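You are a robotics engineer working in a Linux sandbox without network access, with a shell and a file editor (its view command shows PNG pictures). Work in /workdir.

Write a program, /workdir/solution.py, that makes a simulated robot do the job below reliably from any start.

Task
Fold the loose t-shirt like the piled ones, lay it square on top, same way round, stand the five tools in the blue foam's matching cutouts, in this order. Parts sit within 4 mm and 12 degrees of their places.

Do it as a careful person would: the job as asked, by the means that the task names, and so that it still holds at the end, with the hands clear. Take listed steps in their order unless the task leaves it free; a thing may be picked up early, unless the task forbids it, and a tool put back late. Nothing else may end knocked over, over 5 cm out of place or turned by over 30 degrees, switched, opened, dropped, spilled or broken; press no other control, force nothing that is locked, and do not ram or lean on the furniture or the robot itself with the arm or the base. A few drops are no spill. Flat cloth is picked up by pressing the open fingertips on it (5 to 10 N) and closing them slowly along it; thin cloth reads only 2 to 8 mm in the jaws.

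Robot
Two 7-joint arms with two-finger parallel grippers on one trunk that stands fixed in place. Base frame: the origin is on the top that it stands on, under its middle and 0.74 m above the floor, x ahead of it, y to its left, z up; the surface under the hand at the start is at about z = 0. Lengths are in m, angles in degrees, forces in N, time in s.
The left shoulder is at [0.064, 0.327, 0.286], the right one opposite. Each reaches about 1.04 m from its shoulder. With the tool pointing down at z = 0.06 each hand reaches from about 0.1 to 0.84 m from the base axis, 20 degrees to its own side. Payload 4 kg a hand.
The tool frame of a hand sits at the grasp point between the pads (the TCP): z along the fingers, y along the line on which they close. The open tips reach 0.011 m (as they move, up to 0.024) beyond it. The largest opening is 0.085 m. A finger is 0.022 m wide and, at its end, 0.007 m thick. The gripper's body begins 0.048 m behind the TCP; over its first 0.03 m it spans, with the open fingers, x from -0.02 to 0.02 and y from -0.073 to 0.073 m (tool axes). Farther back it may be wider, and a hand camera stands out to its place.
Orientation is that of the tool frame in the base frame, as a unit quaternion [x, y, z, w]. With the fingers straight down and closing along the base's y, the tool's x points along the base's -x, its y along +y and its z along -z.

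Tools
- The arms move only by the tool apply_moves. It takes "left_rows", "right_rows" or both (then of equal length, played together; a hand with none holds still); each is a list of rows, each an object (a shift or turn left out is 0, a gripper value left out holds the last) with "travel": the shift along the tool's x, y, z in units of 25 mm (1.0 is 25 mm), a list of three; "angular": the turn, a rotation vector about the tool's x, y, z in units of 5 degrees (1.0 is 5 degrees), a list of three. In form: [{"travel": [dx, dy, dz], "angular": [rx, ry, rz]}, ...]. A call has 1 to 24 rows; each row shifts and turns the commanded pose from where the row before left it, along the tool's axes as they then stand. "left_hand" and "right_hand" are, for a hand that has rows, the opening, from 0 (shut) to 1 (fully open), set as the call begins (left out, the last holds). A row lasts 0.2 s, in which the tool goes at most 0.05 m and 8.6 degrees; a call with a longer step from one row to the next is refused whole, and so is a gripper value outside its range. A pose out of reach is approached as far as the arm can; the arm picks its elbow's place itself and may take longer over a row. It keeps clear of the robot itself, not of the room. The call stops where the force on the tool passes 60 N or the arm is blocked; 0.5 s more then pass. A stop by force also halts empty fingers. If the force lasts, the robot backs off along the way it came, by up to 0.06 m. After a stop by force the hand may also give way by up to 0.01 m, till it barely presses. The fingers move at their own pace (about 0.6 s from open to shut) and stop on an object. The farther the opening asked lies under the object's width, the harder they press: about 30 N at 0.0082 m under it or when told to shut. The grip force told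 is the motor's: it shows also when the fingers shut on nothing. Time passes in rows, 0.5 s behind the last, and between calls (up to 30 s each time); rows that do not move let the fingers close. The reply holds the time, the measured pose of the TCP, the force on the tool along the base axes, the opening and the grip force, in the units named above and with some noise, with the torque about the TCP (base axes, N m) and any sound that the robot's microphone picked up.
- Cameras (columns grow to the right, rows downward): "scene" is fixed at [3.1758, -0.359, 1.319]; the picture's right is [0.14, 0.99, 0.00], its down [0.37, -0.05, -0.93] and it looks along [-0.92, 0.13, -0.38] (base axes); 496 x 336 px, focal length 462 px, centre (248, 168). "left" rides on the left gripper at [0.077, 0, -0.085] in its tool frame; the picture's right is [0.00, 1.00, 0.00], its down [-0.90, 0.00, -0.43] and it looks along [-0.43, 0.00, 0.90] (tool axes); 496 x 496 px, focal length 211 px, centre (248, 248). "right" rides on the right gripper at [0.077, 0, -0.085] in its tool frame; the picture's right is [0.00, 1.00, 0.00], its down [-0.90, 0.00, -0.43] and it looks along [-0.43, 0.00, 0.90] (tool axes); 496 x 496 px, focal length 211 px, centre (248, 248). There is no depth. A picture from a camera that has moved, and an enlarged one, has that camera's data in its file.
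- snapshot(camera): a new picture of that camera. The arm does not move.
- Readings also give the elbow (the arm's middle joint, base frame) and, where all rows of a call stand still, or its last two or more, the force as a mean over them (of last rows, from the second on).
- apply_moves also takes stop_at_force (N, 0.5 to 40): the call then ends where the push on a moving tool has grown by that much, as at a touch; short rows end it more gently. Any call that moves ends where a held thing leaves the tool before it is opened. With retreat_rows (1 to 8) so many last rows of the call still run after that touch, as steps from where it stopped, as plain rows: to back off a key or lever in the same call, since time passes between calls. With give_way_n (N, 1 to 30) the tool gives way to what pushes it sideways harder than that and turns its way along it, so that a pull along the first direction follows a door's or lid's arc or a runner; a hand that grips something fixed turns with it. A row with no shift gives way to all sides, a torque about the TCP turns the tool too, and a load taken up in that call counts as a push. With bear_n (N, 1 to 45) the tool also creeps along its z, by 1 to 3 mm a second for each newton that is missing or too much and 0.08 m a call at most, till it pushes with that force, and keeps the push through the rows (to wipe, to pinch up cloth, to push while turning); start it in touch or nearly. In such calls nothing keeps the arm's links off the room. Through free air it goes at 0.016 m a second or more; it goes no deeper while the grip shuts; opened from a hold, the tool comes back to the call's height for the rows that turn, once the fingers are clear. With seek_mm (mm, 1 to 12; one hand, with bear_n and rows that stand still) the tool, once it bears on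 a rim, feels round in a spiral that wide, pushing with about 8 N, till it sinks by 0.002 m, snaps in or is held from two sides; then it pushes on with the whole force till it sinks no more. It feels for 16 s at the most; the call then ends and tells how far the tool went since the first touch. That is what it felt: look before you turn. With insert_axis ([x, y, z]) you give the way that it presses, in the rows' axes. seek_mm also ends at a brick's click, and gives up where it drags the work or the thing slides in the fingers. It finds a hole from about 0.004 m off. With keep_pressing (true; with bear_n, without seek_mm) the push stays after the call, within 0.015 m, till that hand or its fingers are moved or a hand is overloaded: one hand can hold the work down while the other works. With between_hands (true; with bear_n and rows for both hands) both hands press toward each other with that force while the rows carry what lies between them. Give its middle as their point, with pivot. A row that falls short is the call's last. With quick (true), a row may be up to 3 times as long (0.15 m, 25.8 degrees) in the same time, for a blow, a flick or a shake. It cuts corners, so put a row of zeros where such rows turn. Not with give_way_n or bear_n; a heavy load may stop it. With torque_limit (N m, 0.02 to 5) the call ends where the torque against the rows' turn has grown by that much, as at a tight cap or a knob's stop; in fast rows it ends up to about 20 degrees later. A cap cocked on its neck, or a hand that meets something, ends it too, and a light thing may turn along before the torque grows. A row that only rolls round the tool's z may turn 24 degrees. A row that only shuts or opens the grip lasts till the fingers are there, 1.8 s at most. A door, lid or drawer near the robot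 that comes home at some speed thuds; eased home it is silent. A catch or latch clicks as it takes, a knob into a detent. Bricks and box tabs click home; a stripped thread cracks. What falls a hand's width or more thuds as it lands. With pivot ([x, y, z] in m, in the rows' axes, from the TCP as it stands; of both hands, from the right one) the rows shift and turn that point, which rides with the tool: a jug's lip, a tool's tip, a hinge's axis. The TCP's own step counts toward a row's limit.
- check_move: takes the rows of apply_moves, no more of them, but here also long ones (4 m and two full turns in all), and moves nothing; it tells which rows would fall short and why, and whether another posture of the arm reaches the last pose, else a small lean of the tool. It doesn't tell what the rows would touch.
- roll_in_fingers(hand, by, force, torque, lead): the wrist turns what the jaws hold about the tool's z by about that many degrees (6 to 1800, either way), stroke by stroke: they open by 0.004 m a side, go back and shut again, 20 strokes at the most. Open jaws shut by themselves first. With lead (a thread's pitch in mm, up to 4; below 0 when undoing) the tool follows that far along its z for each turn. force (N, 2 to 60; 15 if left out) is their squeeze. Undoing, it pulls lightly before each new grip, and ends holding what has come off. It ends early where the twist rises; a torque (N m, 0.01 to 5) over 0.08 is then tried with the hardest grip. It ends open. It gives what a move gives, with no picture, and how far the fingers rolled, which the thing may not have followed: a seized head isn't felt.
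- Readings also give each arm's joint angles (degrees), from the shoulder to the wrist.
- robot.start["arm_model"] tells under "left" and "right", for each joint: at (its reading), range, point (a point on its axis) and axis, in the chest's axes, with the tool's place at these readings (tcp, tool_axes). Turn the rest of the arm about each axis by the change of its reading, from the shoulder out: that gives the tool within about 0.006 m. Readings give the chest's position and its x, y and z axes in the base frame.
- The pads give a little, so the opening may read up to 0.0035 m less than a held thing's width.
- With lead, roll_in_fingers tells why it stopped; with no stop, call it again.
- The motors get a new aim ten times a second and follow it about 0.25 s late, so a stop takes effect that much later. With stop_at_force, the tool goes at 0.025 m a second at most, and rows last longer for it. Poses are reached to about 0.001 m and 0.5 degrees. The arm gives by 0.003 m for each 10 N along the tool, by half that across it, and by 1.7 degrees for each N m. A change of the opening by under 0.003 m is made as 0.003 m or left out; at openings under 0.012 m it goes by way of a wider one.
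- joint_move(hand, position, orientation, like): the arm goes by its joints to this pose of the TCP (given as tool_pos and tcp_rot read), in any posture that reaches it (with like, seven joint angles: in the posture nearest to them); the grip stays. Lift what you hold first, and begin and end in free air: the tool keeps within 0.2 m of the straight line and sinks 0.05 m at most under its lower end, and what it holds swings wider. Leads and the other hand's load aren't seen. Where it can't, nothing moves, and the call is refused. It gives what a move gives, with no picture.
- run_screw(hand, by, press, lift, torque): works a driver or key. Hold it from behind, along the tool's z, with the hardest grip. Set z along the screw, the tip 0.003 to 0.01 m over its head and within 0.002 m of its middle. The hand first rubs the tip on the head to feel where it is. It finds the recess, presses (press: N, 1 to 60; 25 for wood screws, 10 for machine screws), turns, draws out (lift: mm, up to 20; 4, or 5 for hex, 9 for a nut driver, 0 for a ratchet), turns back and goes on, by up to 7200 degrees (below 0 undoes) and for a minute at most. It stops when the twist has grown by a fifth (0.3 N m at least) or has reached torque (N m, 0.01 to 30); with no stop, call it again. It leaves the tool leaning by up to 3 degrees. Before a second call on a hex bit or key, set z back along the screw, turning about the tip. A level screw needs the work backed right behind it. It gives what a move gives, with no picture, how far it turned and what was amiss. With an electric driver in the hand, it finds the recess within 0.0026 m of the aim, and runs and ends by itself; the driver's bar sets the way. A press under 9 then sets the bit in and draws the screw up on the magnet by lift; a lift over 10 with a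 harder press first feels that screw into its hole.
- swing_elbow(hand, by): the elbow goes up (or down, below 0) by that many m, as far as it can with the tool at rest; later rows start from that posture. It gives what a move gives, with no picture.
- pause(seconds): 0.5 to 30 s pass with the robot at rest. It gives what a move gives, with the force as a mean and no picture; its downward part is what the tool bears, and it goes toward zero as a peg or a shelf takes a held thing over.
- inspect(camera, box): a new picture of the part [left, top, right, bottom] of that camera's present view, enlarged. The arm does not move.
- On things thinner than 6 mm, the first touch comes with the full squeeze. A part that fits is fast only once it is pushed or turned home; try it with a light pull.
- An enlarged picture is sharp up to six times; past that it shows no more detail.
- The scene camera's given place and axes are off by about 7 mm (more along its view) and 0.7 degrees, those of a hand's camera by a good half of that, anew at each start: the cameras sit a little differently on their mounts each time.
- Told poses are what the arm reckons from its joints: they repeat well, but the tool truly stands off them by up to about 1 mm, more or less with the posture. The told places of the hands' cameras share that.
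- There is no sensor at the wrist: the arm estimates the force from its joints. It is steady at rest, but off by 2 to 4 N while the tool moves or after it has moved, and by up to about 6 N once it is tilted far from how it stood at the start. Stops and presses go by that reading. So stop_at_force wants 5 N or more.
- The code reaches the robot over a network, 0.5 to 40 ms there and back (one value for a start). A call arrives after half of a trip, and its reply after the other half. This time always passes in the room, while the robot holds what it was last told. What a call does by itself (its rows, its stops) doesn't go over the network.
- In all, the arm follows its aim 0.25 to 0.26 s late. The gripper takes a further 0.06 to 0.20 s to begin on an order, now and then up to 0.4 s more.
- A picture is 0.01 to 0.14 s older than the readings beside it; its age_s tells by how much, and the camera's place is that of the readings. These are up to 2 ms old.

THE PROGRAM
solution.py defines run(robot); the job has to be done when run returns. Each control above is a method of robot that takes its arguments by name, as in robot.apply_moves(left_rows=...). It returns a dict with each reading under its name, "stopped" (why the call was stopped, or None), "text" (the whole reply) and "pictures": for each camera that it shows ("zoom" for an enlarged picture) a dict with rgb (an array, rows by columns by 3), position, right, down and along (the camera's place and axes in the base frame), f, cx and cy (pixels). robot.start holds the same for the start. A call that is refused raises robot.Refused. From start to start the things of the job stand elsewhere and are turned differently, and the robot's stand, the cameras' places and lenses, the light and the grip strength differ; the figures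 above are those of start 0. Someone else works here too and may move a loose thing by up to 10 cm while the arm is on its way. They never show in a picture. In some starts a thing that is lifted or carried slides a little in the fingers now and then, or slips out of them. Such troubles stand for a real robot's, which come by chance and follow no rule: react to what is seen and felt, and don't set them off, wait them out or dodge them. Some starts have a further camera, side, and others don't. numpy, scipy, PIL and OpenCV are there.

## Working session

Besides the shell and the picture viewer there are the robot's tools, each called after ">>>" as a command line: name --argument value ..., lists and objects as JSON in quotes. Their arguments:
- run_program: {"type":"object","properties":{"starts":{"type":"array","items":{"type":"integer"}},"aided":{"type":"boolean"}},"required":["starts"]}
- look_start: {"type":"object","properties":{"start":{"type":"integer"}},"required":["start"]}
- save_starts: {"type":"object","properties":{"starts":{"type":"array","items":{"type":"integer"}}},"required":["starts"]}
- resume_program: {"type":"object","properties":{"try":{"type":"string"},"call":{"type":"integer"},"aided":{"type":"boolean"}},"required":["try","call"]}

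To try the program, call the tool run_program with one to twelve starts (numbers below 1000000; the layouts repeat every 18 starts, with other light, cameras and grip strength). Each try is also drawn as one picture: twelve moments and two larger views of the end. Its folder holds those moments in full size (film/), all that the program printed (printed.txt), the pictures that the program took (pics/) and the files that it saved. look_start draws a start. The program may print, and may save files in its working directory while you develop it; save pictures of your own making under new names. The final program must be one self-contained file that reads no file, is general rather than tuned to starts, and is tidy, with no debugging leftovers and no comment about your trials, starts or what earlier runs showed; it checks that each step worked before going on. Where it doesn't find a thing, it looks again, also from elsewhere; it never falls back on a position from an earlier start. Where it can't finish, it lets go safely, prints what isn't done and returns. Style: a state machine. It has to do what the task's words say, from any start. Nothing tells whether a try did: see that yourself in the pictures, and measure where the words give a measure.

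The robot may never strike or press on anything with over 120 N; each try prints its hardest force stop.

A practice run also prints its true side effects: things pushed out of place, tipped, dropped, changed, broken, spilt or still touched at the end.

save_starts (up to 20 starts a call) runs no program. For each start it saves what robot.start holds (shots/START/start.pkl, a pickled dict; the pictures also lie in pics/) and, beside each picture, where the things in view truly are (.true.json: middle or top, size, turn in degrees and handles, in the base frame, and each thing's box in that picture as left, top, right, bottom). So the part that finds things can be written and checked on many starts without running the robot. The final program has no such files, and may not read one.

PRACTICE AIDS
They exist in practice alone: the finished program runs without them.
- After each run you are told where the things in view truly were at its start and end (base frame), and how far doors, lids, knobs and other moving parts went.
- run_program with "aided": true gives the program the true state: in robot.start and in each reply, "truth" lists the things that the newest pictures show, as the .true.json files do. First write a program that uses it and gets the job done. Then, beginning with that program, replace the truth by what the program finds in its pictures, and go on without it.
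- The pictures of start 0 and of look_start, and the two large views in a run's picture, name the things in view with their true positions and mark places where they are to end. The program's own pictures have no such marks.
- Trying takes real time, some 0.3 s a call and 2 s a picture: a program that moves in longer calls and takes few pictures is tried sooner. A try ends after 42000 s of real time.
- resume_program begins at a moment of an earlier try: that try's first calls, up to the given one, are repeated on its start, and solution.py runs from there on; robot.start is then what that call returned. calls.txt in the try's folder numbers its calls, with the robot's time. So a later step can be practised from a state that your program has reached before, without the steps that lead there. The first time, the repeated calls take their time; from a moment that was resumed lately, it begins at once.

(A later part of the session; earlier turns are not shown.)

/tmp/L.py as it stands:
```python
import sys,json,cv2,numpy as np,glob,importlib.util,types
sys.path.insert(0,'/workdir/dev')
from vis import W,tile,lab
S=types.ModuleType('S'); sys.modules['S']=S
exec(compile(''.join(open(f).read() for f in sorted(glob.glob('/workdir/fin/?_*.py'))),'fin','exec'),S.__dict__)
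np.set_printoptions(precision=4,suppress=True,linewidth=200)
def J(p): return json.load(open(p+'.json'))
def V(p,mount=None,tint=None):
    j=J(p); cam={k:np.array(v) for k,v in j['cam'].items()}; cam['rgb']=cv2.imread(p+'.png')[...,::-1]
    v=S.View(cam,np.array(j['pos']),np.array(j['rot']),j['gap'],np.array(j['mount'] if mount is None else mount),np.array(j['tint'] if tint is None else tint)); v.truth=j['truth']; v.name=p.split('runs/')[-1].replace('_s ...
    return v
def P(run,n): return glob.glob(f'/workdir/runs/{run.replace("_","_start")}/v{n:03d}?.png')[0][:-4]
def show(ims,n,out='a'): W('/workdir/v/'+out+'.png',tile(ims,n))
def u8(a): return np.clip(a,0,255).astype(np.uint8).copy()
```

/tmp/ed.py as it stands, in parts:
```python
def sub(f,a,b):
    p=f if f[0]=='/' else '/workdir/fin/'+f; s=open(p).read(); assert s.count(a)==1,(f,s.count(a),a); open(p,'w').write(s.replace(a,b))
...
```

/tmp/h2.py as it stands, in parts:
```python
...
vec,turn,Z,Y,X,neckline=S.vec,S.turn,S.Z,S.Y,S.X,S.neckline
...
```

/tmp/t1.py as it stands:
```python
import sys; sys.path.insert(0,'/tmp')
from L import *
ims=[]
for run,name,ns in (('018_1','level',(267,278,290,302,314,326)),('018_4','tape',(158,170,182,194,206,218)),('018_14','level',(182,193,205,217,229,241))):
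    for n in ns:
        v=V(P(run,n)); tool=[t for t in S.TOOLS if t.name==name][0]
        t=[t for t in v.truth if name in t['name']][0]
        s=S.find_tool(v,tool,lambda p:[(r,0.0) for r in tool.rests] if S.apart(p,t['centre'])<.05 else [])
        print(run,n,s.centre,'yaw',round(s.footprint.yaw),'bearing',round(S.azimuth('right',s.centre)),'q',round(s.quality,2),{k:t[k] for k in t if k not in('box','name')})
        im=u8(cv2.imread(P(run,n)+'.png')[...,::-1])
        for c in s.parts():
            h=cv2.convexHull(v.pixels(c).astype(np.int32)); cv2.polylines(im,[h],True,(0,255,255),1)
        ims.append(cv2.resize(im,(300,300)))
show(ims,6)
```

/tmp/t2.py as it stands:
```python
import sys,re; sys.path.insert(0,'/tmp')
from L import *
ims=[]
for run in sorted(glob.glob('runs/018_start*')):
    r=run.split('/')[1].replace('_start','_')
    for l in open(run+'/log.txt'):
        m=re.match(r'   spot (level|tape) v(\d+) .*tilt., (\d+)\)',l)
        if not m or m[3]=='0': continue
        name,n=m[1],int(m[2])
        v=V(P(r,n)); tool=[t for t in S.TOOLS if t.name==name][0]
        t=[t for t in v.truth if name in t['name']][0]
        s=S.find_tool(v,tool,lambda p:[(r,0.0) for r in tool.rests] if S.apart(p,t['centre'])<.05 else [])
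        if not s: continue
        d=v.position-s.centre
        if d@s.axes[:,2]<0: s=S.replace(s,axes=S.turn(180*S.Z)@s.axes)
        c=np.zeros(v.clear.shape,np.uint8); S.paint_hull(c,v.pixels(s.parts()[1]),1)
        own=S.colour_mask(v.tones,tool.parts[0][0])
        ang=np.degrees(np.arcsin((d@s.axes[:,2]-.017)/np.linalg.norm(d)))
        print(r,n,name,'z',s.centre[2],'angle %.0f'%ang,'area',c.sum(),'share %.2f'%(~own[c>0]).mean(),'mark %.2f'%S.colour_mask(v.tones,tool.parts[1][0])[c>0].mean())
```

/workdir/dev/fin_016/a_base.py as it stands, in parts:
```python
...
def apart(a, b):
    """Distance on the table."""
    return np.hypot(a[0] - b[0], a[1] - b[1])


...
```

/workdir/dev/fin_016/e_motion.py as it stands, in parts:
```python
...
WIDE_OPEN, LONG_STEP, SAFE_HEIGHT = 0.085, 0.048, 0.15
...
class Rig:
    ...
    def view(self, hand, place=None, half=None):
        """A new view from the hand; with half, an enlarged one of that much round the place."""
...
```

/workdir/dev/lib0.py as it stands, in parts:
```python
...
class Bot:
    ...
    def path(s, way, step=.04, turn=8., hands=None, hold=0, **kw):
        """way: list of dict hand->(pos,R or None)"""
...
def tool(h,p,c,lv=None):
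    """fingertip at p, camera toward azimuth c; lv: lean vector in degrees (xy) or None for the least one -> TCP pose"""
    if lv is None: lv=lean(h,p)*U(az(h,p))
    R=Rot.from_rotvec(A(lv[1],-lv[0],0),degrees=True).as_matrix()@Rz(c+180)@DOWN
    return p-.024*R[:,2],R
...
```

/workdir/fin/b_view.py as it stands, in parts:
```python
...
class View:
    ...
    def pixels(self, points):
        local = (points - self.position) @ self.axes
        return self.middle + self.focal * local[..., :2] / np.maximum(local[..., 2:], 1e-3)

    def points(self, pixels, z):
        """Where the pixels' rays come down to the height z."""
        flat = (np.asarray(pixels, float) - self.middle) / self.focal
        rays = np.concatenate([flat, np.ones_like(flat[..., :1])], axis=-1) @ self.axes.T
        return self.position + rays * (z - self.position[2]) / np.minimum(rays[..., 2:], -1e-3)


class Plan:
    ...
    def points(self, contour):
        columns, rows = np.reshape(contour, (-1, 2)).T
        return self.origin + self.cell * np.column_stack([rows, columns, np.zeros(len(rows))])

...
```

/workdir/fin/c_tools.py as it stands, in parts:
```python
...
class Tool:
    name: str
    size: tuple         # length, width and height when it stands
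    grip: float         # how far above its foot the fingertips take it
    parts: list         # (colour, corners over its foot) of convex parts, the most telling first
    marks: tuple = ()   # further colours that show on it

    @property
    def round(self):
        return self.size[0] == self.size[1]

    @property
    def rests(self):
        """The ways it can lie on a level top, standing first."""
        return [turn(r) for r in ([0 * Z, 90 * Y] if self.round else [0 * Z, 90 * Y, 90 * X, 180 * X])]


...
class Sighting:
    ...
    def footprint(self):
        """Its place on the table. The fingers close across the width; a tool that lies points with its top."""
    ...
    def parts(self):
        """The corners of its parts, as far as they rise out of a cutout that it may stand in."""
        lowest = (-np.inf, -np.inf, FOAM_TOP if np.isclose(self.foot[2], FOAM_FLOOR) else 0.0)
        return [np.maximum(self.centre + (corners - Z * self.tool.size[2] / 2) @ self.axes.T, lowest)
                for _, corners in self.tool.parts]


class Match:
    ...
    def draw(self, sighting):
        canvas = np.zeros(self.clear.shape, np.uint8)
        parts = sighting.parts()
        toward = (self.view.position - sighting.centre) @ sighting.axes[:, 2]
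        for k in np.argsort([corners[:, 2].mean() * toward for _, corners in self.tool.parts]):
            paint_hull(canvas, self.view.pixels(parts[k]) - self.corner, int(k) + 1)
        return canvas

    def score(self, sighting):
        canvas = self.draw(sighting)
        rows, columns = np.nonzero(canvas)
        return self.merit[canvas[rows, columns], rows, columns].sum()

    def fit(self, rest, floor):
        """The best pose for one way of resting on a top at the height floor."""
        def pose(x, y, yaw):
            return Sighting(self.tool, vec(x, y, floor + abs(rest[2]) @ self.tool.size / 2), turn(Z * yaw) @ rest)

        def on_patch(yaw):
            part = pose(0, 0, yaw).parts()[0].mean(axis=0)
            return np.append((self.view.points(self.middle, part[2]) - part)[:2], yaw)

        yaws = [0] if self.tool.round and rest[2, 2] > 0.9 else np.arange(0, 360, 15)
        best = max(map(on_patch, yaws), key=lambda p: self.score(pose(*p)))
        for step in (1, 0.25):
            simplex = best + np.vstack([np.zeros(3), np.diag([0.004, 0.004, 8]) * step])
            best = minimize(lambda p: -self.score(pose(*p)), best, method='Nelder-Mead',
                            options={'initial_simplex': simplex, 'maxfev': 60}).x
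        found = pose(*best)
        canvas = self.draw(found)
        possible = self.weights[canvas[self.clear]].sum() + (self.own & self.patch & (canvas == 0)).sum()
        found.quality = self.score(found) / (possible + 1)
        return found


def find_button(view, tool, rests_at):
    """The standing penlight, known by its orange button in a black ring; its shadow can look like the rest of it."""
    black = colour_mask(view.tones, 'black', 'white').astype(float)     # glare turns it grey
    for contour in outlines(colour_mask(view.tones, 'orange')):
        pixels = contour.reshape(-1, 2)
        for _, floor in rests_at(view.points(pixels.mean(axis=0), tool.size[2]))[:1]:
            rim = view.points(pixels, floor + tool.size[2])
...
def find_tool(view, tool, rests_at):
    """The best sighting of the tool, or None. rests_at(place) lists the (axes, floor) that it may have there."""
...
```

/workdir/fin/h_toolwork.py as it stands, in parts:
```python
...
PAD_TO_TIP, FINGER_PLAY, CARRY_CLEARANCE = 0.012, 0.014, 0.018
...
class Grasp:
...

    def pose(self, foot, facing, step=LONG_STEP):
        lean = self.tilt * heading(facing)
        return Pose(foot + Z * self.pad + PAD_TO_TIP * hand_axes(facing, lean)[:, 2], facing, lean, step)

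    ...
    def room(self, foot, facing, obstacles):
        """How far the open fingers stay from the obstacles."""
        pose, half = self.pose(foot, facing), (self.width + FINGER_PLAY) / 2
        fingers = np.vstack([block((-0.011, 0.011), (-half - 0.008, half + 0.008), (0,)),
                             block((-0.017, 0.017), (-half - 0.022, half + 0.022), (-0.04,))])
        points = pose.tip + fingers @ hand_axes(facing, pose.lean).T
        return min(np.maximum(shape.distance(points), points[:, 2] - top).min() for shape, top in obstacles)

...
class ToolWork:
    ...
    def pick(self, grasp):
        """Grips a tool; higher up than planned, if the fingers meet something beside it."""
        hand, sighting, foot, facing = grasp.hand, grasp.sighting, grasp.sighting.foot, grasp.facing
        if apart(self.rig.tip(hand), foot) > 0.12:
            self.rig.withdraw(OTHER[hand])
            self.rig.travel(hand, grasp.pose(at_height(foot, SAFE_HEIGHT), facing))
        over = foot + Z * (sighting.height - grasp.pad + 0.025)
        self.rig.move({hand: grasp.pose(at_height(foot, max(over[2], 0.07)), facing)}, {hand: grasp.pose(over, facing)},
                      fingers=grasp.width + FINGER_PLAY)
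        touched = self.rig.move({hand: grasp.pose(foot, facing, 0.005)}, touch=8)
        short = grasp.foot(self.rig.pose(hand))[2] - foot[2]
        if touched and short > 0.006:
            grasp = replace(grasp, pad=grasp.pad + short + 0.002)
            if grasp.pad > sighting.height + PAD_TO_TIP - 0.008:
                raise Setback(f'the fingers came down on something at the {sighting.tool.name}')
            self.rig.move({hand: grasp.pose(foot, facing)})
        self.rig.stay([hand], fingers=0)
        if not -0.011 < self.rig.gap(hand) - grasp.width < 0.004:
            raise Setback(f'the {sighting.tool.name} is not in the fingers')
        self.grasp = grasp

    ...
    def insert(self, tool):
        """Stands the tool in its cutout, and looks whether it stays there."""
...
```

```bash
cd /workdir; python3 /tmp/t2.py > /tmp/t2.out; wc -l /tmp/t2.out; awk '{print $3,$5,$7,$11,$13}' /tmp/t2.out | sort | uniq -c | paste - - - | head -50
```

```text
103 /tmp/t2.out
      1 level 0.009000000000000003 -3 0.00 0.00	      2 level 0.009000000000000003 -4 0.00 0.00	      1 level 0.009000000000000003 0 0.00 0.00
      1 level 0.009000000000000003 4 0.10 0.00	      1 level 0.009000000000000003 8 0.00 0.00	     10 level 0.045000000000000005 11 0.00 0.00
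      1 level 0.045000000000000005 11 0.53 0.42	      3 level 0.045000000000000005 11 0.54 0.42	      1 level 0.045000000000000005 11 0.54 0.44
      2 level 0.045000000000000005 11 0.55 0.42	      1 level 0.045000000000000005 11 0.56 0.42	      1 level 0.045000000000000005 11 0.56 0.43
      1 level 0.045000000000000005 11 0.57 0.43	     11 level 0.045000000000000005 12 0.00 0.00	      1 level 0.045000000000000005 12 0.05 0.00
      1 level 0.045000000000000005 12 0.52 0.43	      1 level 0.045000000000000005 12 0.55 0.43	      2 level 0.045000000000000005 12 0.55 0.44
      1 level 0.045000000000000005 12 0.57 0.43	      1 level 0.045000000000000005 12 0.57 0.44	      1 level 0.045000000000000005 12 0.58 0.45
      1 level 0.045000000000000005 12 0.59 0.45	      1 level 0.045000000000000005 12 0.70 0.48	      1 level 0.045000000000000005 12 0.71 0.48
      1 level 0.045000000000000005 12 0.72 0.47	      1 level 0.045000000000000005 12 0.73 0.48	      1 level 0.045000000000000005 12 0.74 0.48
      1 level 0.045000000000000005 12 0.74 0.49	      1 level 0.045000000000000005 12 0.75 0.46	      1 level 0.045000000000000005 12 0.75 0.48
      1 level 0.045000000000000005 12 0.76 0.48	      1 level 0.045000000000000005 12 0.78 0.47	      1 level 0.045000000000000005 12 0.78 0.49
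      1 level 0.045000000000000005 12 0.81 0.48	      8 level 0.045000000000000005 13 0.00 0.00	      1 tape 0.030000000000000002 10 0.49 0.00
      1 tape 0.030000000000000002 10 0.50 0.00	      1 tape 0.030000000000000002 10 0.53 0.00	      1 tape 0.030000000000000002 10 0.54 0.00
      1 tape 0.030000000000000002 10 0.55 0.00	      3 tape 0.030000000000000002 10 0.57 0.00	      4 tape 0.030000000000000002 10 0.58 0.00
      1 tape 0.030000000000000002 10 0.59 0.00	      1 tape 0.030000000000000002 10 0.60 0.00	      1 tape 0.030000000000000002 10 0.63 0.00
      1 tape 0.030000000000000002 10 0.64 0.00	      1 tape 0.030000000000000002 10 0.66 0.00	      1 tape 0.030000000000000002 10 0.67 0.00
      1 tape 0.030000000000000002 10 0.68 0.00	      6 tape 0.030000000000000002 10 0.69 0.00	      1 tape 0.030000000000000002 10 0.70 0.00
      3 tape 0.030000000000000002 10 0.71 0.00	      2 tape 0.030000000000000002 10 0.73 0.00	      1 tape 0.030000000000000002 10 0.75 0.00
      1 tape 0.030000000000000002 10 0.78 0.00	      1 tape 0.030000000000000002 13 0.00 0.00	      1 tape 0.030000000000000002 9 0.54 0.00
      1 tape 0.030000000000000002 9 0.55 0.00	      1 tape 0.030000000000000002 9 0.60 0.00	
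```

```bash
cd /workdir; for s in 0 2 3 5 6 7 9 13 15; do echo "=== $s"; grep -v '^\[' runs/018_start$s/log.txt | awk '/TOPPLED|topple failed/{f=1} f' | grep -v 'foam moved\|   foam \[\|^STATE' | sed 's/np.float64//g; s/array//g' | awk '/touch/{printf "%s ", $2; next} {print substr($0,1,150)}' | grep -v "'stands') ('err', (\[ *-\?[01]\.[0-9 ]*, *-\?[01]\.[0-9 ]*, .*'tilt', 0)" ; done
```

```text
=== 0
   TOPPLED level
   MOVED pocket level [0.535, -0.051, 0.017] [0.487, -0.058, 0.017] 0
   MOVED pocket level [0.487, -0.058, 0.017] [0.459, -0.063, 0.017] 0
SETBACK stand_tools the level is not in the fingers
   spot level v264 None ('err', None, None, 'tilt', 0)
   spot level v267 (([ 0.4557, -0.0635,  0.017 ]), 'q', (0.86), 'stands') ('err', ([-3.3, -0.5,  0. ]), (0.2), 'tilt', 0)
=== 2
   topple failed stopped in row 7 (right hand): the held thing left the tool; the commanded pose is now the measured one
   spot level v125 None ('err', None, None, 'tilt', 0)
=== 3
   TOPPLED tape
0.0212 0.0216 0.0215 0.0217 0.0217 0.0215 0.0219 0.0217 0.0213 0.0217 0.0215 0.0218 0.0214 0.0212 SETBACK stand_tools the tape does not go into its cutout
=== 5
   TOPPLED jar
   spot level v127 (([ 0.5287, -0.3593,  0.017 ]), 'q', (0.87), 'stands') ('err', ([-2.3,  0.7,  0. ]), (-0.5), 'tilt', 0)
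   spot level v134 (([ 0.529 , -0.3592,  0.017 ]), 'q', (0.87), 'stands') ('err', ([-2. ,  0.8,  0. ]), (-0.6), 'tilt', 0)
   spot tape v158 (([ 0.4204, -0.3605,  0.017 ]), 'q', (0.83), 'stands') ('err', ([-2.6,  0.5,  0. ]), (-0.5), 'tilt', 0)
   spot tape v165 (([ 0.4208, -0.3606,  0.017 ]), 'q', (0.83), 'stands') ('err', ([-2.2,  0.4,  0. ]), (-0.6), 'tilt', 0)
   spot jar v205 None ('err', None, None, 'tilt', 89)
   spot jar v208 (([ 0.5451, -0.0677,  0.022 ]), 'q', (0.47), ([-1.,  0.,  0.])) ('err', ([-5.9, 11.3,  0. ]), (-55.5), 'tilt', 89)
   spot jar v211 (([ 0.5506, -0.0781,  0.022 ]), 'q', (0.71), ([-1.,  0.,  0.])) ('err', ([-0.4,  0.9,  0. ]), (-82.5), 'tilt', 89)
-0.0004    spot jar v223 (([ 0.4895, -0.0296,  0.022 ]), 'q', (0.66), ([-1.,  0.,  0.])) ('err', ([-2.5,  0.4,  0. ]), (-87.1), 'tilt', 89)
-0.0003    spot jar v234 (([ 0.5064, -0.0194,  0.0285]), 'q', (0.43), 'stands') ('err', ([7.4, 7.6, 6.5]), (61.8), 'tilt', 89)
   spot jar v241 (([ 0.4964, -0.0278,  0.022 ]), 'q', (0.66), ([-1.,  0.,  0.])) ('err', ([-2.6, -0.8,  0. ]), (-87.3), 'tilt', 89)
SETBACK stand_tools the jar has moved
0.0093    spot penlight v271 (([ 0.316 , -0.1186,  0.044 ]), 'q', (1.0), 'stands') ('err', ([-2. , -0.6,  0. ]), (61.0), 'tilt', 0)
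   spot jar v311 (([ 0.4963, -0.0279,  0.022 ]), 'q', (0.63), ([-1.,  0.,  0.])) ('err', ([-2.7, -0.9,  0. ]), (-88.0), 'tilt', 89)
=== 6
   topple failed stopped in row 6 (left hand): the held thing left the tool; the commanded pose is now the measured one
SETBACK stand_tools stopped in row 9 (right hand): the held thing left the tool; the commanded pose is now the measured one
SETBACK stand_tools stopped in row 6 (right hand): the held thing left the tool; the commanded pose is now the measured one
0.0081    spot jar v164 (([ 0.278 , -0.1597,  0.0365]), 'q', (0.9), 'stands') ('err', ([ 2. ,  1.3, -0.5]), (-76.2), 'tilt', 0)
   spot padlock v198 None ('err', None, None, 'tilt', 0)
   spot padlock v201 (([0.5652, 0.865 , 0.038 ]), 'q', (0.65), 'stands') ('err', ([0.2, 2. , 0. ]), (-1.0), 'tilt', 0)
   spot level v259 (([ 0.3766, -0.0786,  0.025 ]), 'q', (0.85), 'stands') ('err', ([  2.6,  -3.6, -14. ]), (-0.3), 'tilt', 0)
SETBACK stand_tools the level does not stand in its cutout
   spot level v262 (([ 0.3741, -0.0777,  0.025 ]), 'q', (0.83), 'stands') ('err', ([  0.1,  -2.7, -14. ]), (-0.9), 'tilt', 0)
=== 7
   topple failed stopped in row 5 (left hand): the held thing left the tool; the commanded pose is now the measured one
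   spot level v109 (([ 0.5403, -0.2102,  0.017 ]), 'q', (0.88), 'stands') ('err', ([ 2.3, -0.2,  0. ]), (0.0), 'tilt', 0)
   spot level v116 (([ 0.5401, -0.2102,  0.017 ]), 'q', (0.88), 'stands') ('err', ([ 2.1, -0.2,  0. ]), (-0.1), 'tilt', 0)
SETBACK stand_tools stopped in row 11 (right hand): the held thing left the tool; the commanded pose is now the measured one
   spot jar v148 (([ 0.4303, -0.1163,  0.0285]), 'q', (0.89), 'stands') ('err', ([ 2.3,  0.7, -0.5]), (-82.1), 'tilt', 0)
   spot jar v155 (([ 0.4302, -0.1162,  0.0285]), 'q', (0.89), 'stands') ('err', ([ 2.2,  0.8, -0.5]), (-81.2), 'tilt', 0)
0.0077    spot jar v168 (([ 0.2791, -0.1604,  0.0365]), 'q', (0.9), 'stands') ('err', ([ 3.1,  0.6, -0.5]), (84.4), 'tilt', 0)
   spot padlock v206 None ('err', None, None, 'tilt', 90)
   spot padlock v209 (([0.5867, 0.9096, 0.019 ]), 'q', (0.91), ([-1.,  0.,  0.])) ('err', ([0.7, 0.6, 0. ]), (-1.3), 'tilt', 90)
   spot padlock v212 (([0.587 , 0.9094, 0.019 ]), 'q', (0.87), ([-1.,  0.,  0.])) ('err', ([1. , 0.4, 0. ]), (-0.7), 'tilt', 90)
-0.0    spot padlock v223 (([0.4933, 0.6346, 0.019 ]), 'q', (0.86), ([-1.,  0.,  0.])) ('err', ([0.3, 0.6, 0. ]), (-0.4), 'tilt', 90)
0.0209 0.0072    spot padlock v263 (([ 0.357 , -0.1652,  0.046 ]), 'q', (0.68), 'stands') ('err', ([ 2. , -0.2,  0. ]), (0.3), 'tilt', 0)
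   spot level v266 (([ 0.5361, -0.1108,  0.017 ]), 'q', (0.75), 'stands') ('err', ([ 2.1, -0.8,  0. ]), (-0.2), 'tilt', 0)
SETBACK stand_tools stopped in row 5 (right hand): the held thing left the tool; the commanded pose is now the measured one
0.0076    spot level v303 (([ 0.3581, -0.0699,  0.025 ]), 'q', (0.75), 'stands') ('err', ([2.1, 0.1, 0. ]), (-0.1), 'tilt', 0)
   spot level v306 (([ 0.3582, -0.0702,  0.025 ]), 'q', (0.74), 'stands') ('err', ([ 2.2, -0.2,  0. ]), (0.1), 'tilt', 0)
   spot jar v312 (([ 0.279 , -0.1606,  0.0365]), 'q', (0.9), 'stands') ('err', ([ 3. ,  0.4, -0.5]), (83.1), 'tilt', 0)
=== 9
   TOPPLED penlight
0.0198 0.0199 0.0336 0.0335 SETBACK stand_tools the jar does not go into its cutout
0.0119    spot penlight v195 (([0.5062, 0.591 , 0.0155]), 'q', (0.68), ([-1.,  0., -0.])) ('err', ([4.2, 5. , 1.5]), (87.5), 'tilt', 94)
-0.0009    spot penlight v207 (([0.4845, 0.6359, 0.0155]), 'q', (0.51), ([-1.,  0., -0.])) ('err', ([-9.5, -3.1,  1.5]), (-87.0), 'tilt', 94)
SETBACK stand_tools the fingers came down on something at the penlight
   spot penlight v284 (([0.4845, 0.636 , 0.0155]), 'q', (0.51), ([-1.,  0., -0.])) ('err', ([-9.5, -3. ,  1.5]), (-85.9), 'tilt', 94)
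SETBACK stand_tools the fingers came down on something at the penlight
   spot penlight v291 (([0.4849, 0.6359, 0.0155]), 'q', (0.52), ([-1.,  0., -0.])) ('err', ([-9.1, -3.1,  1.5]), (-85.3), 'tilt', 94)
   MOVED penlight [0.494, 0.639, 0.014] [0.486, 0.637, 0.014] 94
0.0039    spot penlight v302 (([0.4932, 0.6347, 0.0155]), 'q', (0.67), ([-1.,  0., -0.])) ('err', ([-2.8,  0.7,  1.5]), (-85.0), 'tilt', 94)
=== 13
   TOPPLED jar
   MOVED lockout padlock [0.523, 0.599, 0.068] [0.544, 0.622, 0.038] 0
   TEXT ['left hand out of reach, approached as far as the arm can: row 1 (row 1: joint 4 at its end (1 is at the shoulder); short by 0.02 m and 0.0 d
   TOPPLED padlock
SETBACK stand_tools stopped in row 17 (right hand): the held thing left the tool; the commanded pose is now the measured one
0.0418 0.0417 SETBACK stand_tools the penlight does not go into its cutout
   spot level v299 None ('err', None, None, 'tilt', 0)
=== 15
   TOPPLED penlight
```

```bash
cd /workdir; grep -n 'spot penlight v207' -A14 runs/018_start9/log.txt | cut -c1-220; cat > /tmp/t3.py <<'E'
import sys; sys.path.insert(0,'/tmp')
from L import *
ims=[]
for run,name,ns in (('018_9','penlight',(195,207,284,302)),('018_5','jar',(205,208,211,223,234,241))):
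    for n in ns:
        v=V(P(run,n)); tool=[t for t in S.TOOLS if t.name==name][0]
        t=[t for t in v.truth if name in t['name']][0]
        s=S.find_tool(v,tool,lambda p:[(r,0.0) for r in tool.rests] if S.apart(p,t['centre'])<.07 else [])
        im=u8(cv2.imread(P(run,n)+'.png')[...,::-1])
        if s:
          print(run,n,s.centre,'yaw',round(s.footprint.yaw),'q',round(s.quality,2),{k:t[k] for k in t if k not in('box','name')})
          for c in s.parts():
            h=cv2.convexHull(v.pixels(c).astype(np.int32)); cv2.polylines(im,[h],True,(0,255,255),1)
        ims.append(cv2.resize(im,(380,380)))
show(ims,5)
E
python3 /tmp/t3.py
```

```text
189:   spot penlight v207 (array([0.4845, 0.6359, 0.0155]), 'q', np.float64(0.51), array([-1.,  0., -0.])) ('err', array([-9.5, -3.1,  1.5]), np.float64(-87.0), 'tilt', 94)
190-[208] apply t=291.9 real=908  | l [0.4843 0.6361 0.0437] f107 g45.2 F[0.0, 2.0, -0.2] gf0.0 q[-35  44   2  89  -2  48 -70] 
191-[209] apply t=293.5 real=914 {'stop_at_force': 8} | l [0.4848 0.6349 0.0305] f107 g45.2 F[-1.3, 0.8, 1.3] gf0.4 q[-34  45   2  89  -2  46 -70] stopped in row 5 (left hand): the force on the tool changed by as much as
192-SETBACK stand_tools the fingers came down on something at the penlight
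193-[210] apply t=294.4 real=917  | l [0.484  0.6353 0.031 ] f107 g53.2 F[-0.8, 0.7, 0.7] gf0.1 q[-34  45   2  89  -2  46 -70] 
194-[211] apply t=296.3 real=921  | l [0.484  0.6358 0.1492] f107 g53.2 F[-1.9, 0.3, 2.1] gf0.0 q[-34  35   3  82  -2  62 -69] 
195-STATE stand_tools call 211
196-[212] apply t=299.4 real=929  | l [0.5399 0.8503 0.1411] f47 g85.3 F[-0.2, -0.6, 0.0] gf0.1 q[-50  60  -9  34   8  81  -2] 
197-   spot padlock v214 (array([0.5534, 0.8646, 0.038 ]), 'q', np.float64(0.77), 'stands') ('err', array([0.4, 0.6, 0. ]), np.float64(0.5), 'tilt', 0)
198-[215] joint t=305.7 real=947  | l [ 0.2854 -0.0608  0.2003] f-60 g85.3 F[0.1, 1.2, -0.5] gf0.0 q[58 24 -2 92  1 64 -1] 
199-[216] apply t=306.4 real=949  | l [ 0.2852 -0.0619  0.1992] f-60 g85.3 F[-0.2, 1.0, -0.2] gf0.0 q[58 24 -2 92  1 64 -1] 
200-   foam [ 0.3107 -0.1041  0.    ] -90.0 {'jar': array([ 0.2769, -0.1592]), 'padlock': array([ 0.3557, -0.1642]), 'tape': array([ 0.2788, -0.0591]), 'level': array([ 0.3559, -0.069 ]), 'penlight': array([ 0.319 , -0.1
201-[220] joint t=312.7 real=968  | l [0.5403 0.8499 0.1504] f47 g85.3 F[0.4, 1.5, 0.9] gf0.0 q[-47  60   1  32  -1  83   0] 
202-[221] apply t=313.4 real=971  | l [0.5394 0.8502 0.1391] f47 g85.3 F[0.1, 1.7, 0.1] gf0.0 q[-47  60   1  34  -1  81   0] 
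203-   spot padlock v223 (array([0.5536, 0.8649, 0.038 ]), 'q', np.float64(0.76), 'stands') ('err', array([0.6, 0.9, 0. ]), np.float64(0.6), 'tilt', 0)
018_9 195 [0.5062 0.591  0.0155] yaw -154 q 0.68 {'centre': [0.502, 0.586, 0.014], 'size': [0.031, 0.031, 0.072], 'yaw': -61.0, 'tilt': 94, 'foot_top_z': [-0.007, 0.036]}
018_9 207 [0.4845 0.6359 0.0155] yaw 107 q 0.51 {'centre': [0.494, 0.639, 0.014], 'size': [0.031, 0.031, 0.072], 'yaw': -166.0, 'tilt': 94, 'foot_top_z': [-0.007, 0.035]}
018_9 284 [0.4845 0.636  0.0155] yaw 108 q 0.51 {'centre': [0.494, 0.639, 0.014], 'size': [0.031, 0.031, 0.072], 'yaw': -166.0, 'tilt': 94, 'foot_top_z': [-0.007, 0.035]}
018_9 302 [0.4932 0.6347 0.0155] yaw 39 q 0.67 {'centre': [0.496, 0.634, 0.014], 'size': [0.031, 0.031, 0.072], 'yaw': 124.0, 'tilt': 94, 'foot_top_z': [-0.007, 0.035]}
018_5 205 [ 0.5509 -0.078   0.022 ] yaw -141 q 0.71 {'centre': [0.551, -0.079, 0.022], 'size': [0.044, 0.044, 0.057], 'yaw': 122.0, 'tilt': 89, 'foot_top_z': [-0.004, 0.048]}
018_5 208 [ 0.5451 -0.0677  0.022 ] yaw -114 q 0.47 {'centre': [0.551, -0.079, 0.022], 'size': [0.044, 0.044, 0.057], 'yaw': 122.0, 'tilt': 89, 'foot_top_z': [-0.004, 0.048]}
018_5 211 [ 0.5506 -0.0781  0.022 ] yaw -141 q 0.71 {'centre': [0.551, -0.079, 0.022], 'size': [0.044, 0.044, 0.057], 'yaw': 122.0, 'tilt': 89, 'foot_top_z': [-0.004, 0.048]}
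018_5 223 [ 0.4895 -0.0296  0.022 ] yaw -35 q 0.66 {'centre': [0.492, -0.03, 0.022], 'size': [0.044, 0.044, 0.057], 'yaw': -128.0, 'tilt': 89, 'foot_top_z': [-0.008, 0.052]}
018_5 234 [ 0.5064 -0.0194  0.0285] yaw 5 q 0.43 {'centre': [0.499, -0.027, 0.022], 'size': [0.044, 0.044, 0.057], 'yaw': -57.0, 'tilt': 89, 'foot_top_z': [-0.009, 0.053]}
018_5 241 [ 0.4964 -0.0278  0.022 ] yaw 36 q 0.66 {'centre': [0.499, -0.027, 0.022], 'size': [0.044, 0.044, 0.057], 'yaw': -57.0, 'tilt': 89, 'foot_top_z': [-0.009, 0.053]}
```

View /workdir/v/a.png

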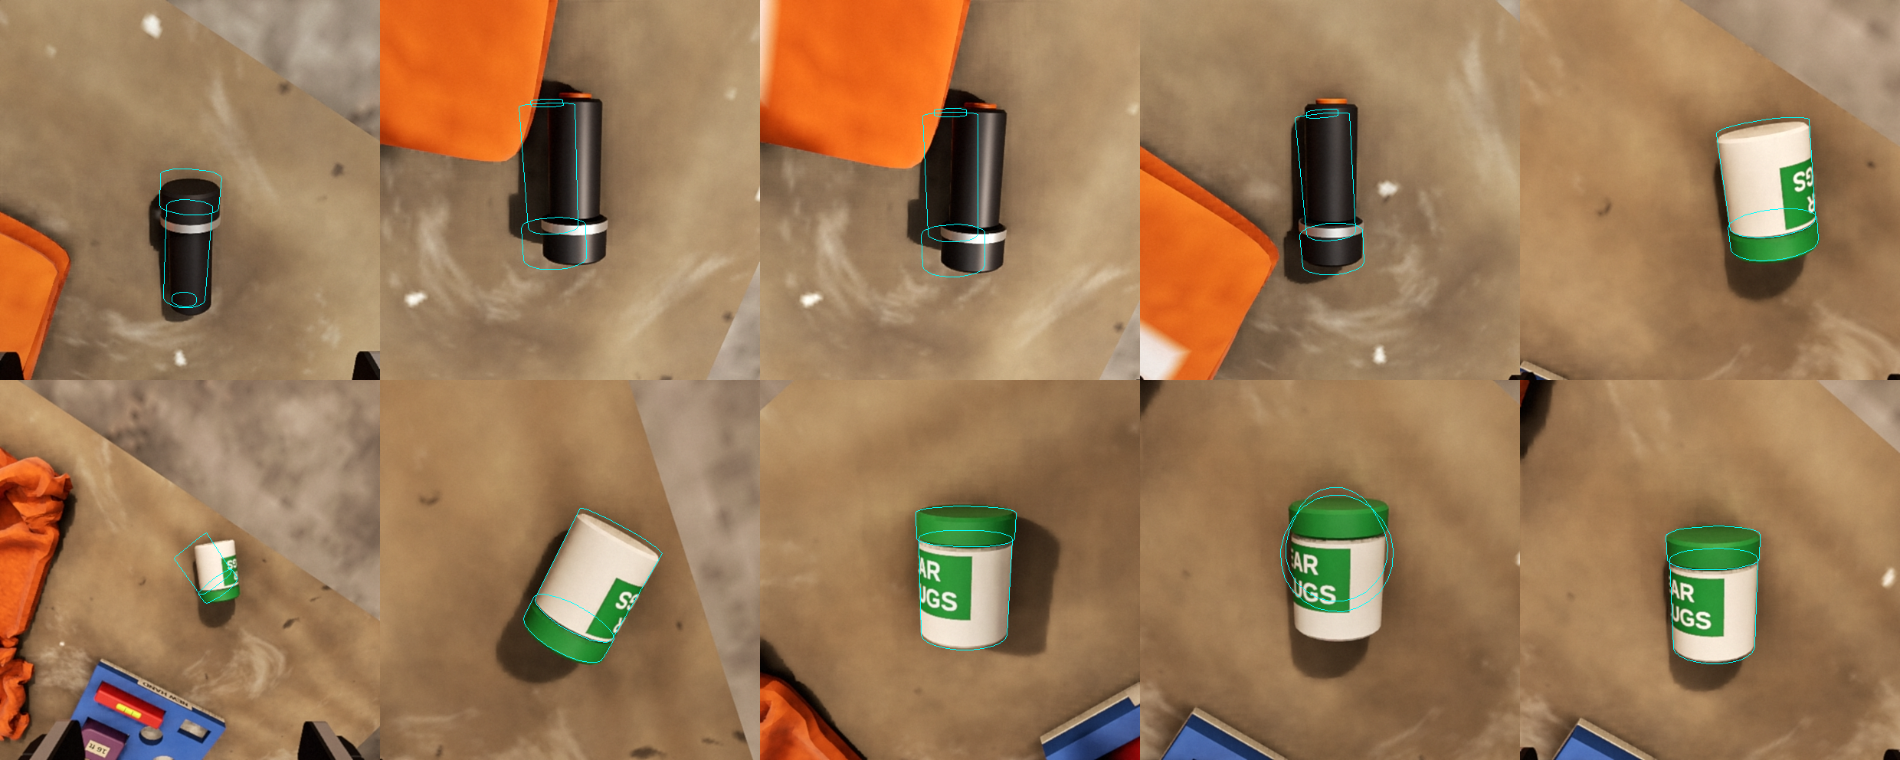

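```bash
cd /workdir; cat /tmp/ed.py; cp -r fin dev/fin_018; python3 - <<'E'
import sys; sys.path.insert(0,'/tmp')
from ed import *
sub('c_tools', '''        def on_patch(yaw):
            part = pose(0, 0, yaw).parts()[0].mean(axis=0)
            return np.append((self.view.points(self.middle, part[2]) - part)[:2], yaw)

        yaws = [0] if self.tool.round and rest[2, 2] > 0.9 else np.arange(0, 360, 15)
        best = max(map(on_patch, yaws), key=lambda p: self.score(pose(*p)))
''', '''        def on_patch(yaw, share):
            part = pose(0, 0, yaw).parts()[0].mean(axis=0) * (share, share, 1)
            return np.append((self.view.points(self.middle, part[2]) - part)[:2], yaw)

        yaws = [0] if self.tool.round and rest[2, 2] > 0.9 else np.arange(0, 360, 15)
        best = max((on_patch(yaw, share) for yaw in yaws for share in (1, 0.4)), key=lambda p: self.score(pose(*p)))
''')
sub('c_tools', '''        found.quality = self.score(found) / (possible + 1)
        return found
''', '''        found.quality = self.score(found) / (possible + 1)
        return self.right_way_round(found) if self.tool.name in ('level', 'tape') and rest[2, 0] < -0.9 else found

    def right_way_round(self, sighting):
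        """A box on its end has the same outline either way round, so the mark on its top has to tell."""
        ways = [sighting, replace(sighting, axes=turn(180 * Z) @ sighting.axes)]
        hidden, shown = sorted(ways, key=lambda s: (self.view.position - s.centre) @ s.axes[:, 2])
        mark = self.draw(shown) == 2
        return shown if (mark & ~self.own).sum() > 0.25 * mark.sum() else hidden
''')
sub('h_toolwork', '''    def pose(self, foot, facing, step=LONG_STEP):
        lean''', '''    @property
    def opening(self):
        return self.width + FINGER_PLAY * (1 if self.sighting.stands else 2)

    def pose(self, foot, facing, step=LONG_STEP):
        lean''')
sub('h_toolwork', "pose, half = self.pose(foot, facing), (self.width + FINGER_PLAY) / 2", "pose, half = self.pose(foot, facing), self.opening / 2")
sub('h_toolwork', "fingers=grasp.width + FINGER_PLAY)", "fingers=grasp.opening)")
E
python3 /tmp/t3.py; python3 /tmp/t1.py | cut -c1-70
```

```text
def sub(f,a,b):
    p=f if f[0]=='/' else '/workdir/fin/'+f; s=open(p).read(); assert s.count(a)==1,(f,s.count(a),a); open(p,'w').write(s.replace(a,b))
def between(f,a,b,new):
    p=f if f[0]=='/' else '/workdir/fin/'+f; s=open(p).read(); assert s.count(a)==1,(f,s.count(a),a); i=s.index(a); j=s.index(b,i+1) if b else len(s); open(p,'w').write(s[:i]+new+s[j:])
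018_9 195 [0.5062 0.591  0.0155] yaw -154 q 0.68 {'centre': [0.502, 0.586, 0.014], 'size': [0.031, 0.031, 0.072], 'yaw': -61.0, 'tilt': 94, 'foot_top_z': [-0.007, 0.036]}
018_9 207 [0.4845 0.6359 0.0155] yaw 107 q 0.51 {'centre': [0.494, 0.639, 0.014], 'size': [0.031, 0.031, 0.072], 'yaw': -166.0, 'tilt': 94, 'foot_top_z': [-0.007, 0.035]}
018_9 284 [0.4845 0.636  0.0155] yaw 108 q 0.51 {'centre': [0.494, 0.639, 0.014], 'size': [0.031, 0.031, 0.072], 'yaw': -166.0, 'tilt': 94, 'foot_top_z': [-0.007, 0.035]}
018_9 302 [0.4932 0.6347 0.0155] yaw 39 q 0.67 {'centre': [0.496, 0.634, 0.014], 'size': [0.031, 0.031, 0.072], 'yaw': 124.0, 'tilt': 94, 'foot_top_z': [-0.007, 0.035]}
018_5 205 [ 0.5509 -0.078   0.022 ] yaw -141 q 0.71 {'centre': [0.551, -0.079, 0.022], 'size': [0.044, 0.044, 0.057], 'yaw': 122.0, 'tilt': 89, 'foot_top_z': [-0.004, 0.048]}
018_5 208 [ 0.5451 -0.0677  0.022 ] yaw -114 q 0.47 {'centre': [0.551, -0.079, 0.022], 'size': [0.044, 0.044, 0.057], 'yaw': 122.0, 'tilt': 89, 'foot_top_z': [-0.004, 0.048]}
018_5 211 [ 0.5506 -0.0781  0.022 ] yaw -141 q 0.71 {'centre': [0.551, -0.079, 0.022], 'size': [0.044, 0.044, 0.057], 'yaw': 122.0, 'tilt': 89, 'foot_top_z': [-0.004, 0.048]}
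018_5 223 [ 0.4895 -0.0296  0.022 ] yaw -35 q 0.66 {'centre': [0.492, -0.03, 0.022], 'size': [0.044, 0.044, 0.057], 'yaw': -128.0, 'tilt': 89, 'foot_top_z': [-0.008, 0.052]}
018_5 234 [ 0.5064 -0.0194  0.0285] yaw 5 q 0.43 {'centre': [0.499, -0.027, 0.022], 'size': [0.044, 0.044, 0.057], 'yaw': -57.0, 'tilt': 89, 'foot_top_z': [-0.009, 0.053]}
018_5 241 [ 0.4964 -0.0278  0.022 ] yaw 36 q 0.66 {'centre': [0.499, -0.027, 0.022], 'size': [0.044, 0.044, 0.057], 'yaw': -57.0, 'tilt': 89, 'foot_top_z': [-0.009, 0.053]}
018_1 267 [ 0.4955 -0.0264  0.009 ] yaw 34 bearing 35 q 0.92 {'centre'
018_1 278 [0.5453 0.0079 0.045 ] yaw -55 bearing 35 q 0.89 {'centre': 
018_1 290 [ 0.4937 -0.0263  0.045 ] yaw -145 bearing 35 q 0.84 {'centr
018_1 302 [ 0.4948 -0.0254  0.045 ] yaw -75 bearing 35 q 0.93 {'centre
018_1 314 [ 0.4938 -0.0234  0.045 ] yaw 145 bearing 35 q 0.83 {'centre
018_1 326 [ 0.4945 -0.0275  0.045 ] yaw -75 bearing 35 q 0.93 {'centre
018_4 158 [ 0.5165 -0.0654  0.03  ] yaw -149 bearing 30 q 0.83 {'centr
018_4 170 [ 0.4921 -0.0235  0.03  ] yaw 148 bearing 35 q 0.64 {'centre
018_4 182 [ 0.4957 -0.0314  0.03  ] yaw -75 bearing 34 q 0.52 {'centre
018_4 194 [ 0.4903 -0.0229  0.03  ] yaw 146 bearing 36 q 0.65 {'centre
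018_4 206 [ 0.4955 -0.0301  0.03  ] yaw -76 bearing 35 q 0.52 {'centre
018_4 218 [ 0.4912 -0.023   0.03  ] yaw 147 bearing 35 q 0.65 {'centre
018_14 182 [ 0.496  -0.0267  0.009 ] yaw 35 bearing 35 q 0.93 {'centre
018_14 193 [0.5432 0.0091 0.045 ] yaw 124 bearing 35 q 0.8 {'centre': 
018_14 205 [ 0.4939 -0.0265  0.045 ] yaw -145 bearing 35 q 0.92 {'cent
018_14 217 [ 0.4963 -0.029   0.045 ] yaw -75 bearing 35 q 0.74 {'centr
018_14 229 [ 0.4934 -0.0252  0.045 ] yaw 145 bearing 35 q 0.92 {'centr
018_14 241 [ 0.4956 -0.0273  0.045 ] yaw -75 bearing 35 q 0.72 {'centrTraceback (most recent call last):
  File "<stdin>", line 3, in <module>
  File "/tmp/ed.py", line 3, in sub
    p=f if f[0]=='/' else '/workdir/fin/'+f; s=open(p).read(); assert s.count(a)==1,(f,s.count(a),a); open(p,'w').write(s.replace(a,b))
                                               ~~~~^^^
FileNotFoundError: [Errno 2] No such file or directory: '/workdir/fin/c_tools'
```

View /workdir/v/a.png

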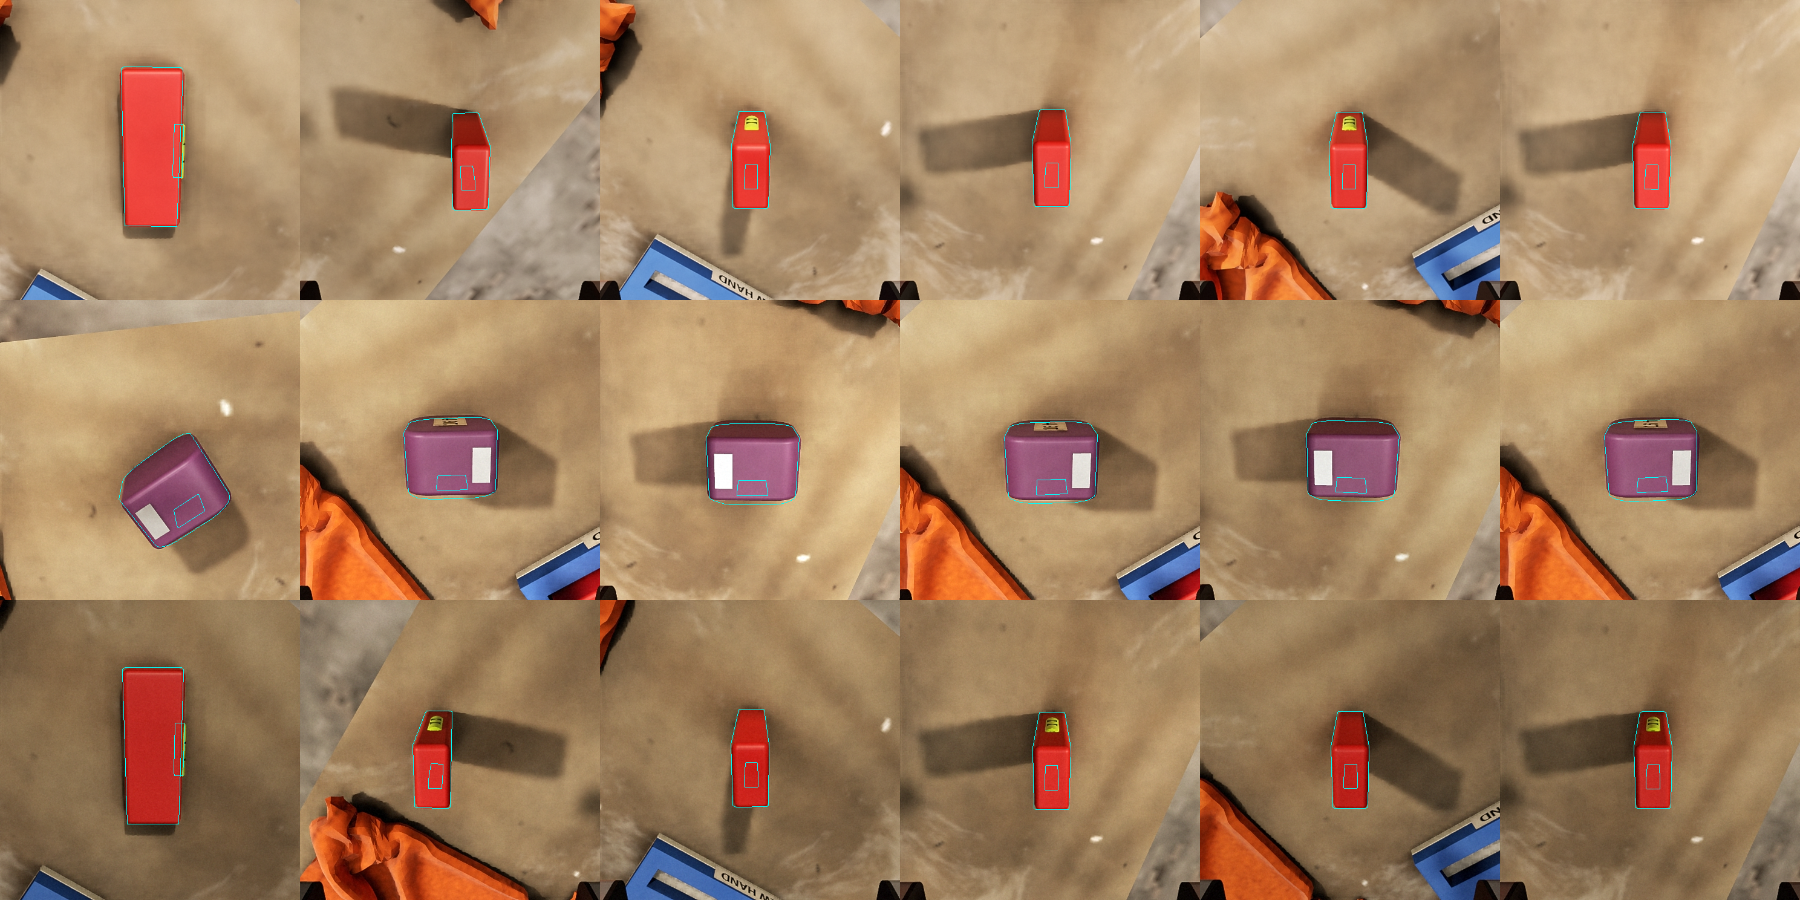

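```bash
cd /workdir; python3 - <<'E'
import sys; sys.path.insert(0,'/tmp')
from ed import *
sub('c_tools.py', '''        def on_patch(yaw):
            part = pose(0, 0, yaw).parts()[0].mean(axis=0)
            return np.append((self.view.points(self.middle, part[2]) - part)[:2], yaw)

        yaws = [0] if self.tool.round and rest[2, 2] > 0.9 else np.arange(0, 360, 15)
        best = max(map(on_patch, yaws), key=lambda p: self.score(pose(*p)))
''', '''        def on_patch(yaw, share):
            part = pose(0, 0, yaw).parts()[0].mean(axis=0) * (share, share, 1)
            return np.append((self.view.points(self.middle, part[2]) - part)[:2], yaw)

        yaws = [0] if self.tool.round and rest[2, 2] > 0.9 else np.arange(0, 360, 15)
        best = max((on_patch(yaw, share) for yaw in yaws for share in (1, 0.4)), key=lambda p: self.score(pose(*p)))
''')
sub('c_tools.py', '''        found.quality = self.score(found) / (possible + 1)
        return found
''', '''        found.quality = self.score(found) / (possible + 1)
        return self.right_way_round(found) if self.tool.name in ('level', 'tape') and rest[2, 0] < -0.9 else found

    def right_way_round(self, sighting):
        """A box on its end has the same outline either way round, so the mark on its top has to tell."""
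        ways = [sighting, replace(sighting, axes=turn(180 * Z) @ sighting.axes)]
        hidden, shown = sorted(ways, key=lambda s: (self.view.position - s.centre) @ s.axes[:, 2])
        mark = self.draw(shown) == 2
        return shown if (mark & ~self.own).sum() > 0.25 * mark.sum() else hidden
''')
sub('h_toolwork.py', '''    def pose(self, foot, facing, step=LONG_STEP):
        lean''', '''    @property
    def opening(self):
        return self.width + FINGER_PLAY * (1 if self.sighting.stands else 2)

    def pose(self, foot, facing, step=LONG_STEP):
        lean''')
sub('h_toolwork.py', "pose, half = self.pose(foot, facing), (self.width + FINGER_PLAY) / 2", "pose, half = self.pose(foot, facing), self.opening / 2")
sub('h_toolwork.py', "fingers=grasp.width + FINGER_PLAY)", "fingers=grasp.opening)")
E
python3 /tmp/t3.py | cut -c1-110; python3 /tmp/t1.py | cut -c1-70
```

```text
018_9 195 [0.5062 0.591  0.0155] yaw -153 q 0.68 {'centre': [0.502, 0.586, 0.014], 'size': [0.031, 0.031, 0.07
018_9 207 [0.4846 0.6354 0.0155] yaw 108 q 0.51 {'centre': [0.494, 0.639, 0.014], 'size': [0.031, 0.031, 0.072
018_9 284 [0.4843 0.6368 0.0155] yaw 108 q 0.5 {'centre': [0.494, 0.639, 0.014], 'size': [0.031, 0.031, 0.072]
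018_9 302 [0.4963 0.6381 0.0155] yaw 32 q 0.69 {'centre': [0.496, 0.634, 0.014], 'size': [0.031, 0.031, 0.072]
018_5 205 [ 0.5509 -0.078   0.022 ] yaw -141 q 0.71 {'centre': [0.551, -0.079, 0.022], 'size': [0.044, 0.044, 
018_5 208 [ 0.5451 -0.0677  0.022 ] yaw -114 q 0.47 {'centre': [0.551, -0.079, 0.022], 'size': [0.044, 0.044, 
018_5 211 [ 0.5506 -0.0781  0.022 ] yaw -141 q 0.71 {'centre': [0.551, -0.079, 0.022], 'size': [0.044, 0.044, 
018_5 223 [ 0.4895 -0.0296  0.022 ] yaw -35 q 0.66 {'centre': [0.492, -0.03, 0.022], 'size': [0.044, 0.044, 0.
018_5 234 [ 0.4969 -0.0279  0.022 ] yaw 36 q 0.64 {'centre': [0.499, -0.027, 0.022], 'size': [0.044, 0.044, 0.
018_5 241 [ 0.4964 -0.0278  0.022 ] yaw 36 q 0.66 {'centre': [0.499, -0.027, 0.022], 'size': [0.044, 0.044, 0.
018_1 267 [ 0.4955 -0.0264  0.009 ] yaw 34 bearing 35 q 0.92 {'centre'
018_1 278 [0.5453 0.0079 0.045 ] yaw -55 bearing 35 q 0.89 {'centre': 
018_1 290 [ 0.4937 -0.0263  0.045 ] yaw 35 bearing 35 q 0.84 {'centre'
018_1 302 [ 0.4949 -0.0255  0.045 ] yaw -75 bearing 35 q 0.93 {'centre
018_1 314 [ 0.4938 -0.0234  0.045 ] yaw -35 bearing 35 q 0.83 {'centre
018_1 326 [ 0.4945 -0.0275  0.045 ] yaw -75 bearing 35 q 0.93 {'centre
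018_4 158 [ 0.5167 -0.0653  0.03  ] yaw -149 bearing 30 q 0.83 {'centr
018_4 170 [ 0.4924 -0.0237  0.03  ] yaw -32 bearing 35 q 0.64 {'centre
018_4 182 [ 0.4959 -0.0318  0.03  ] yaw 105 bearing 34 q 0.52 {'centre
018_4 194 [ 0.4904 -0.0231  0.03  ] yaw -35 bearing 35 q 0.65 {'centre
018_4 206 [ 0.4955 -0.0301  0.03  ] yaw 104 bearing 35 q 0.52 {'centre
018_4 218 [ 0.4914 -0.023   0.03  ] yaw -33 bearing 35 q 0.65 {'centre
018_14 182 [ 0.496  -0.0267  0.009 ] yaw 35 bearing 35 q 0.93 {'centre
018_14 193 [0.5433 0.0092 0.045 ] yaw -57 bearing 35 q 0.8 {'centre': 
018_14 205 [ 0.4939 -0.0265  0.045 ] yaw -145 bearing 35 q 0.92 {'cent
018_14 217 [ 0.4964 -0.0291  0.045 ] yaw 105 bearing 35 q 0.75 {'centr
018_14 229 [ 0.4935 -0.0252  0.045 ] yaw 145 bearing 35 q 0.92 {'centr
018_14 241 [ 0.4956 -0.0273  0.045 ] yaw 105 bearing 35 q 0.72 {'centr
```

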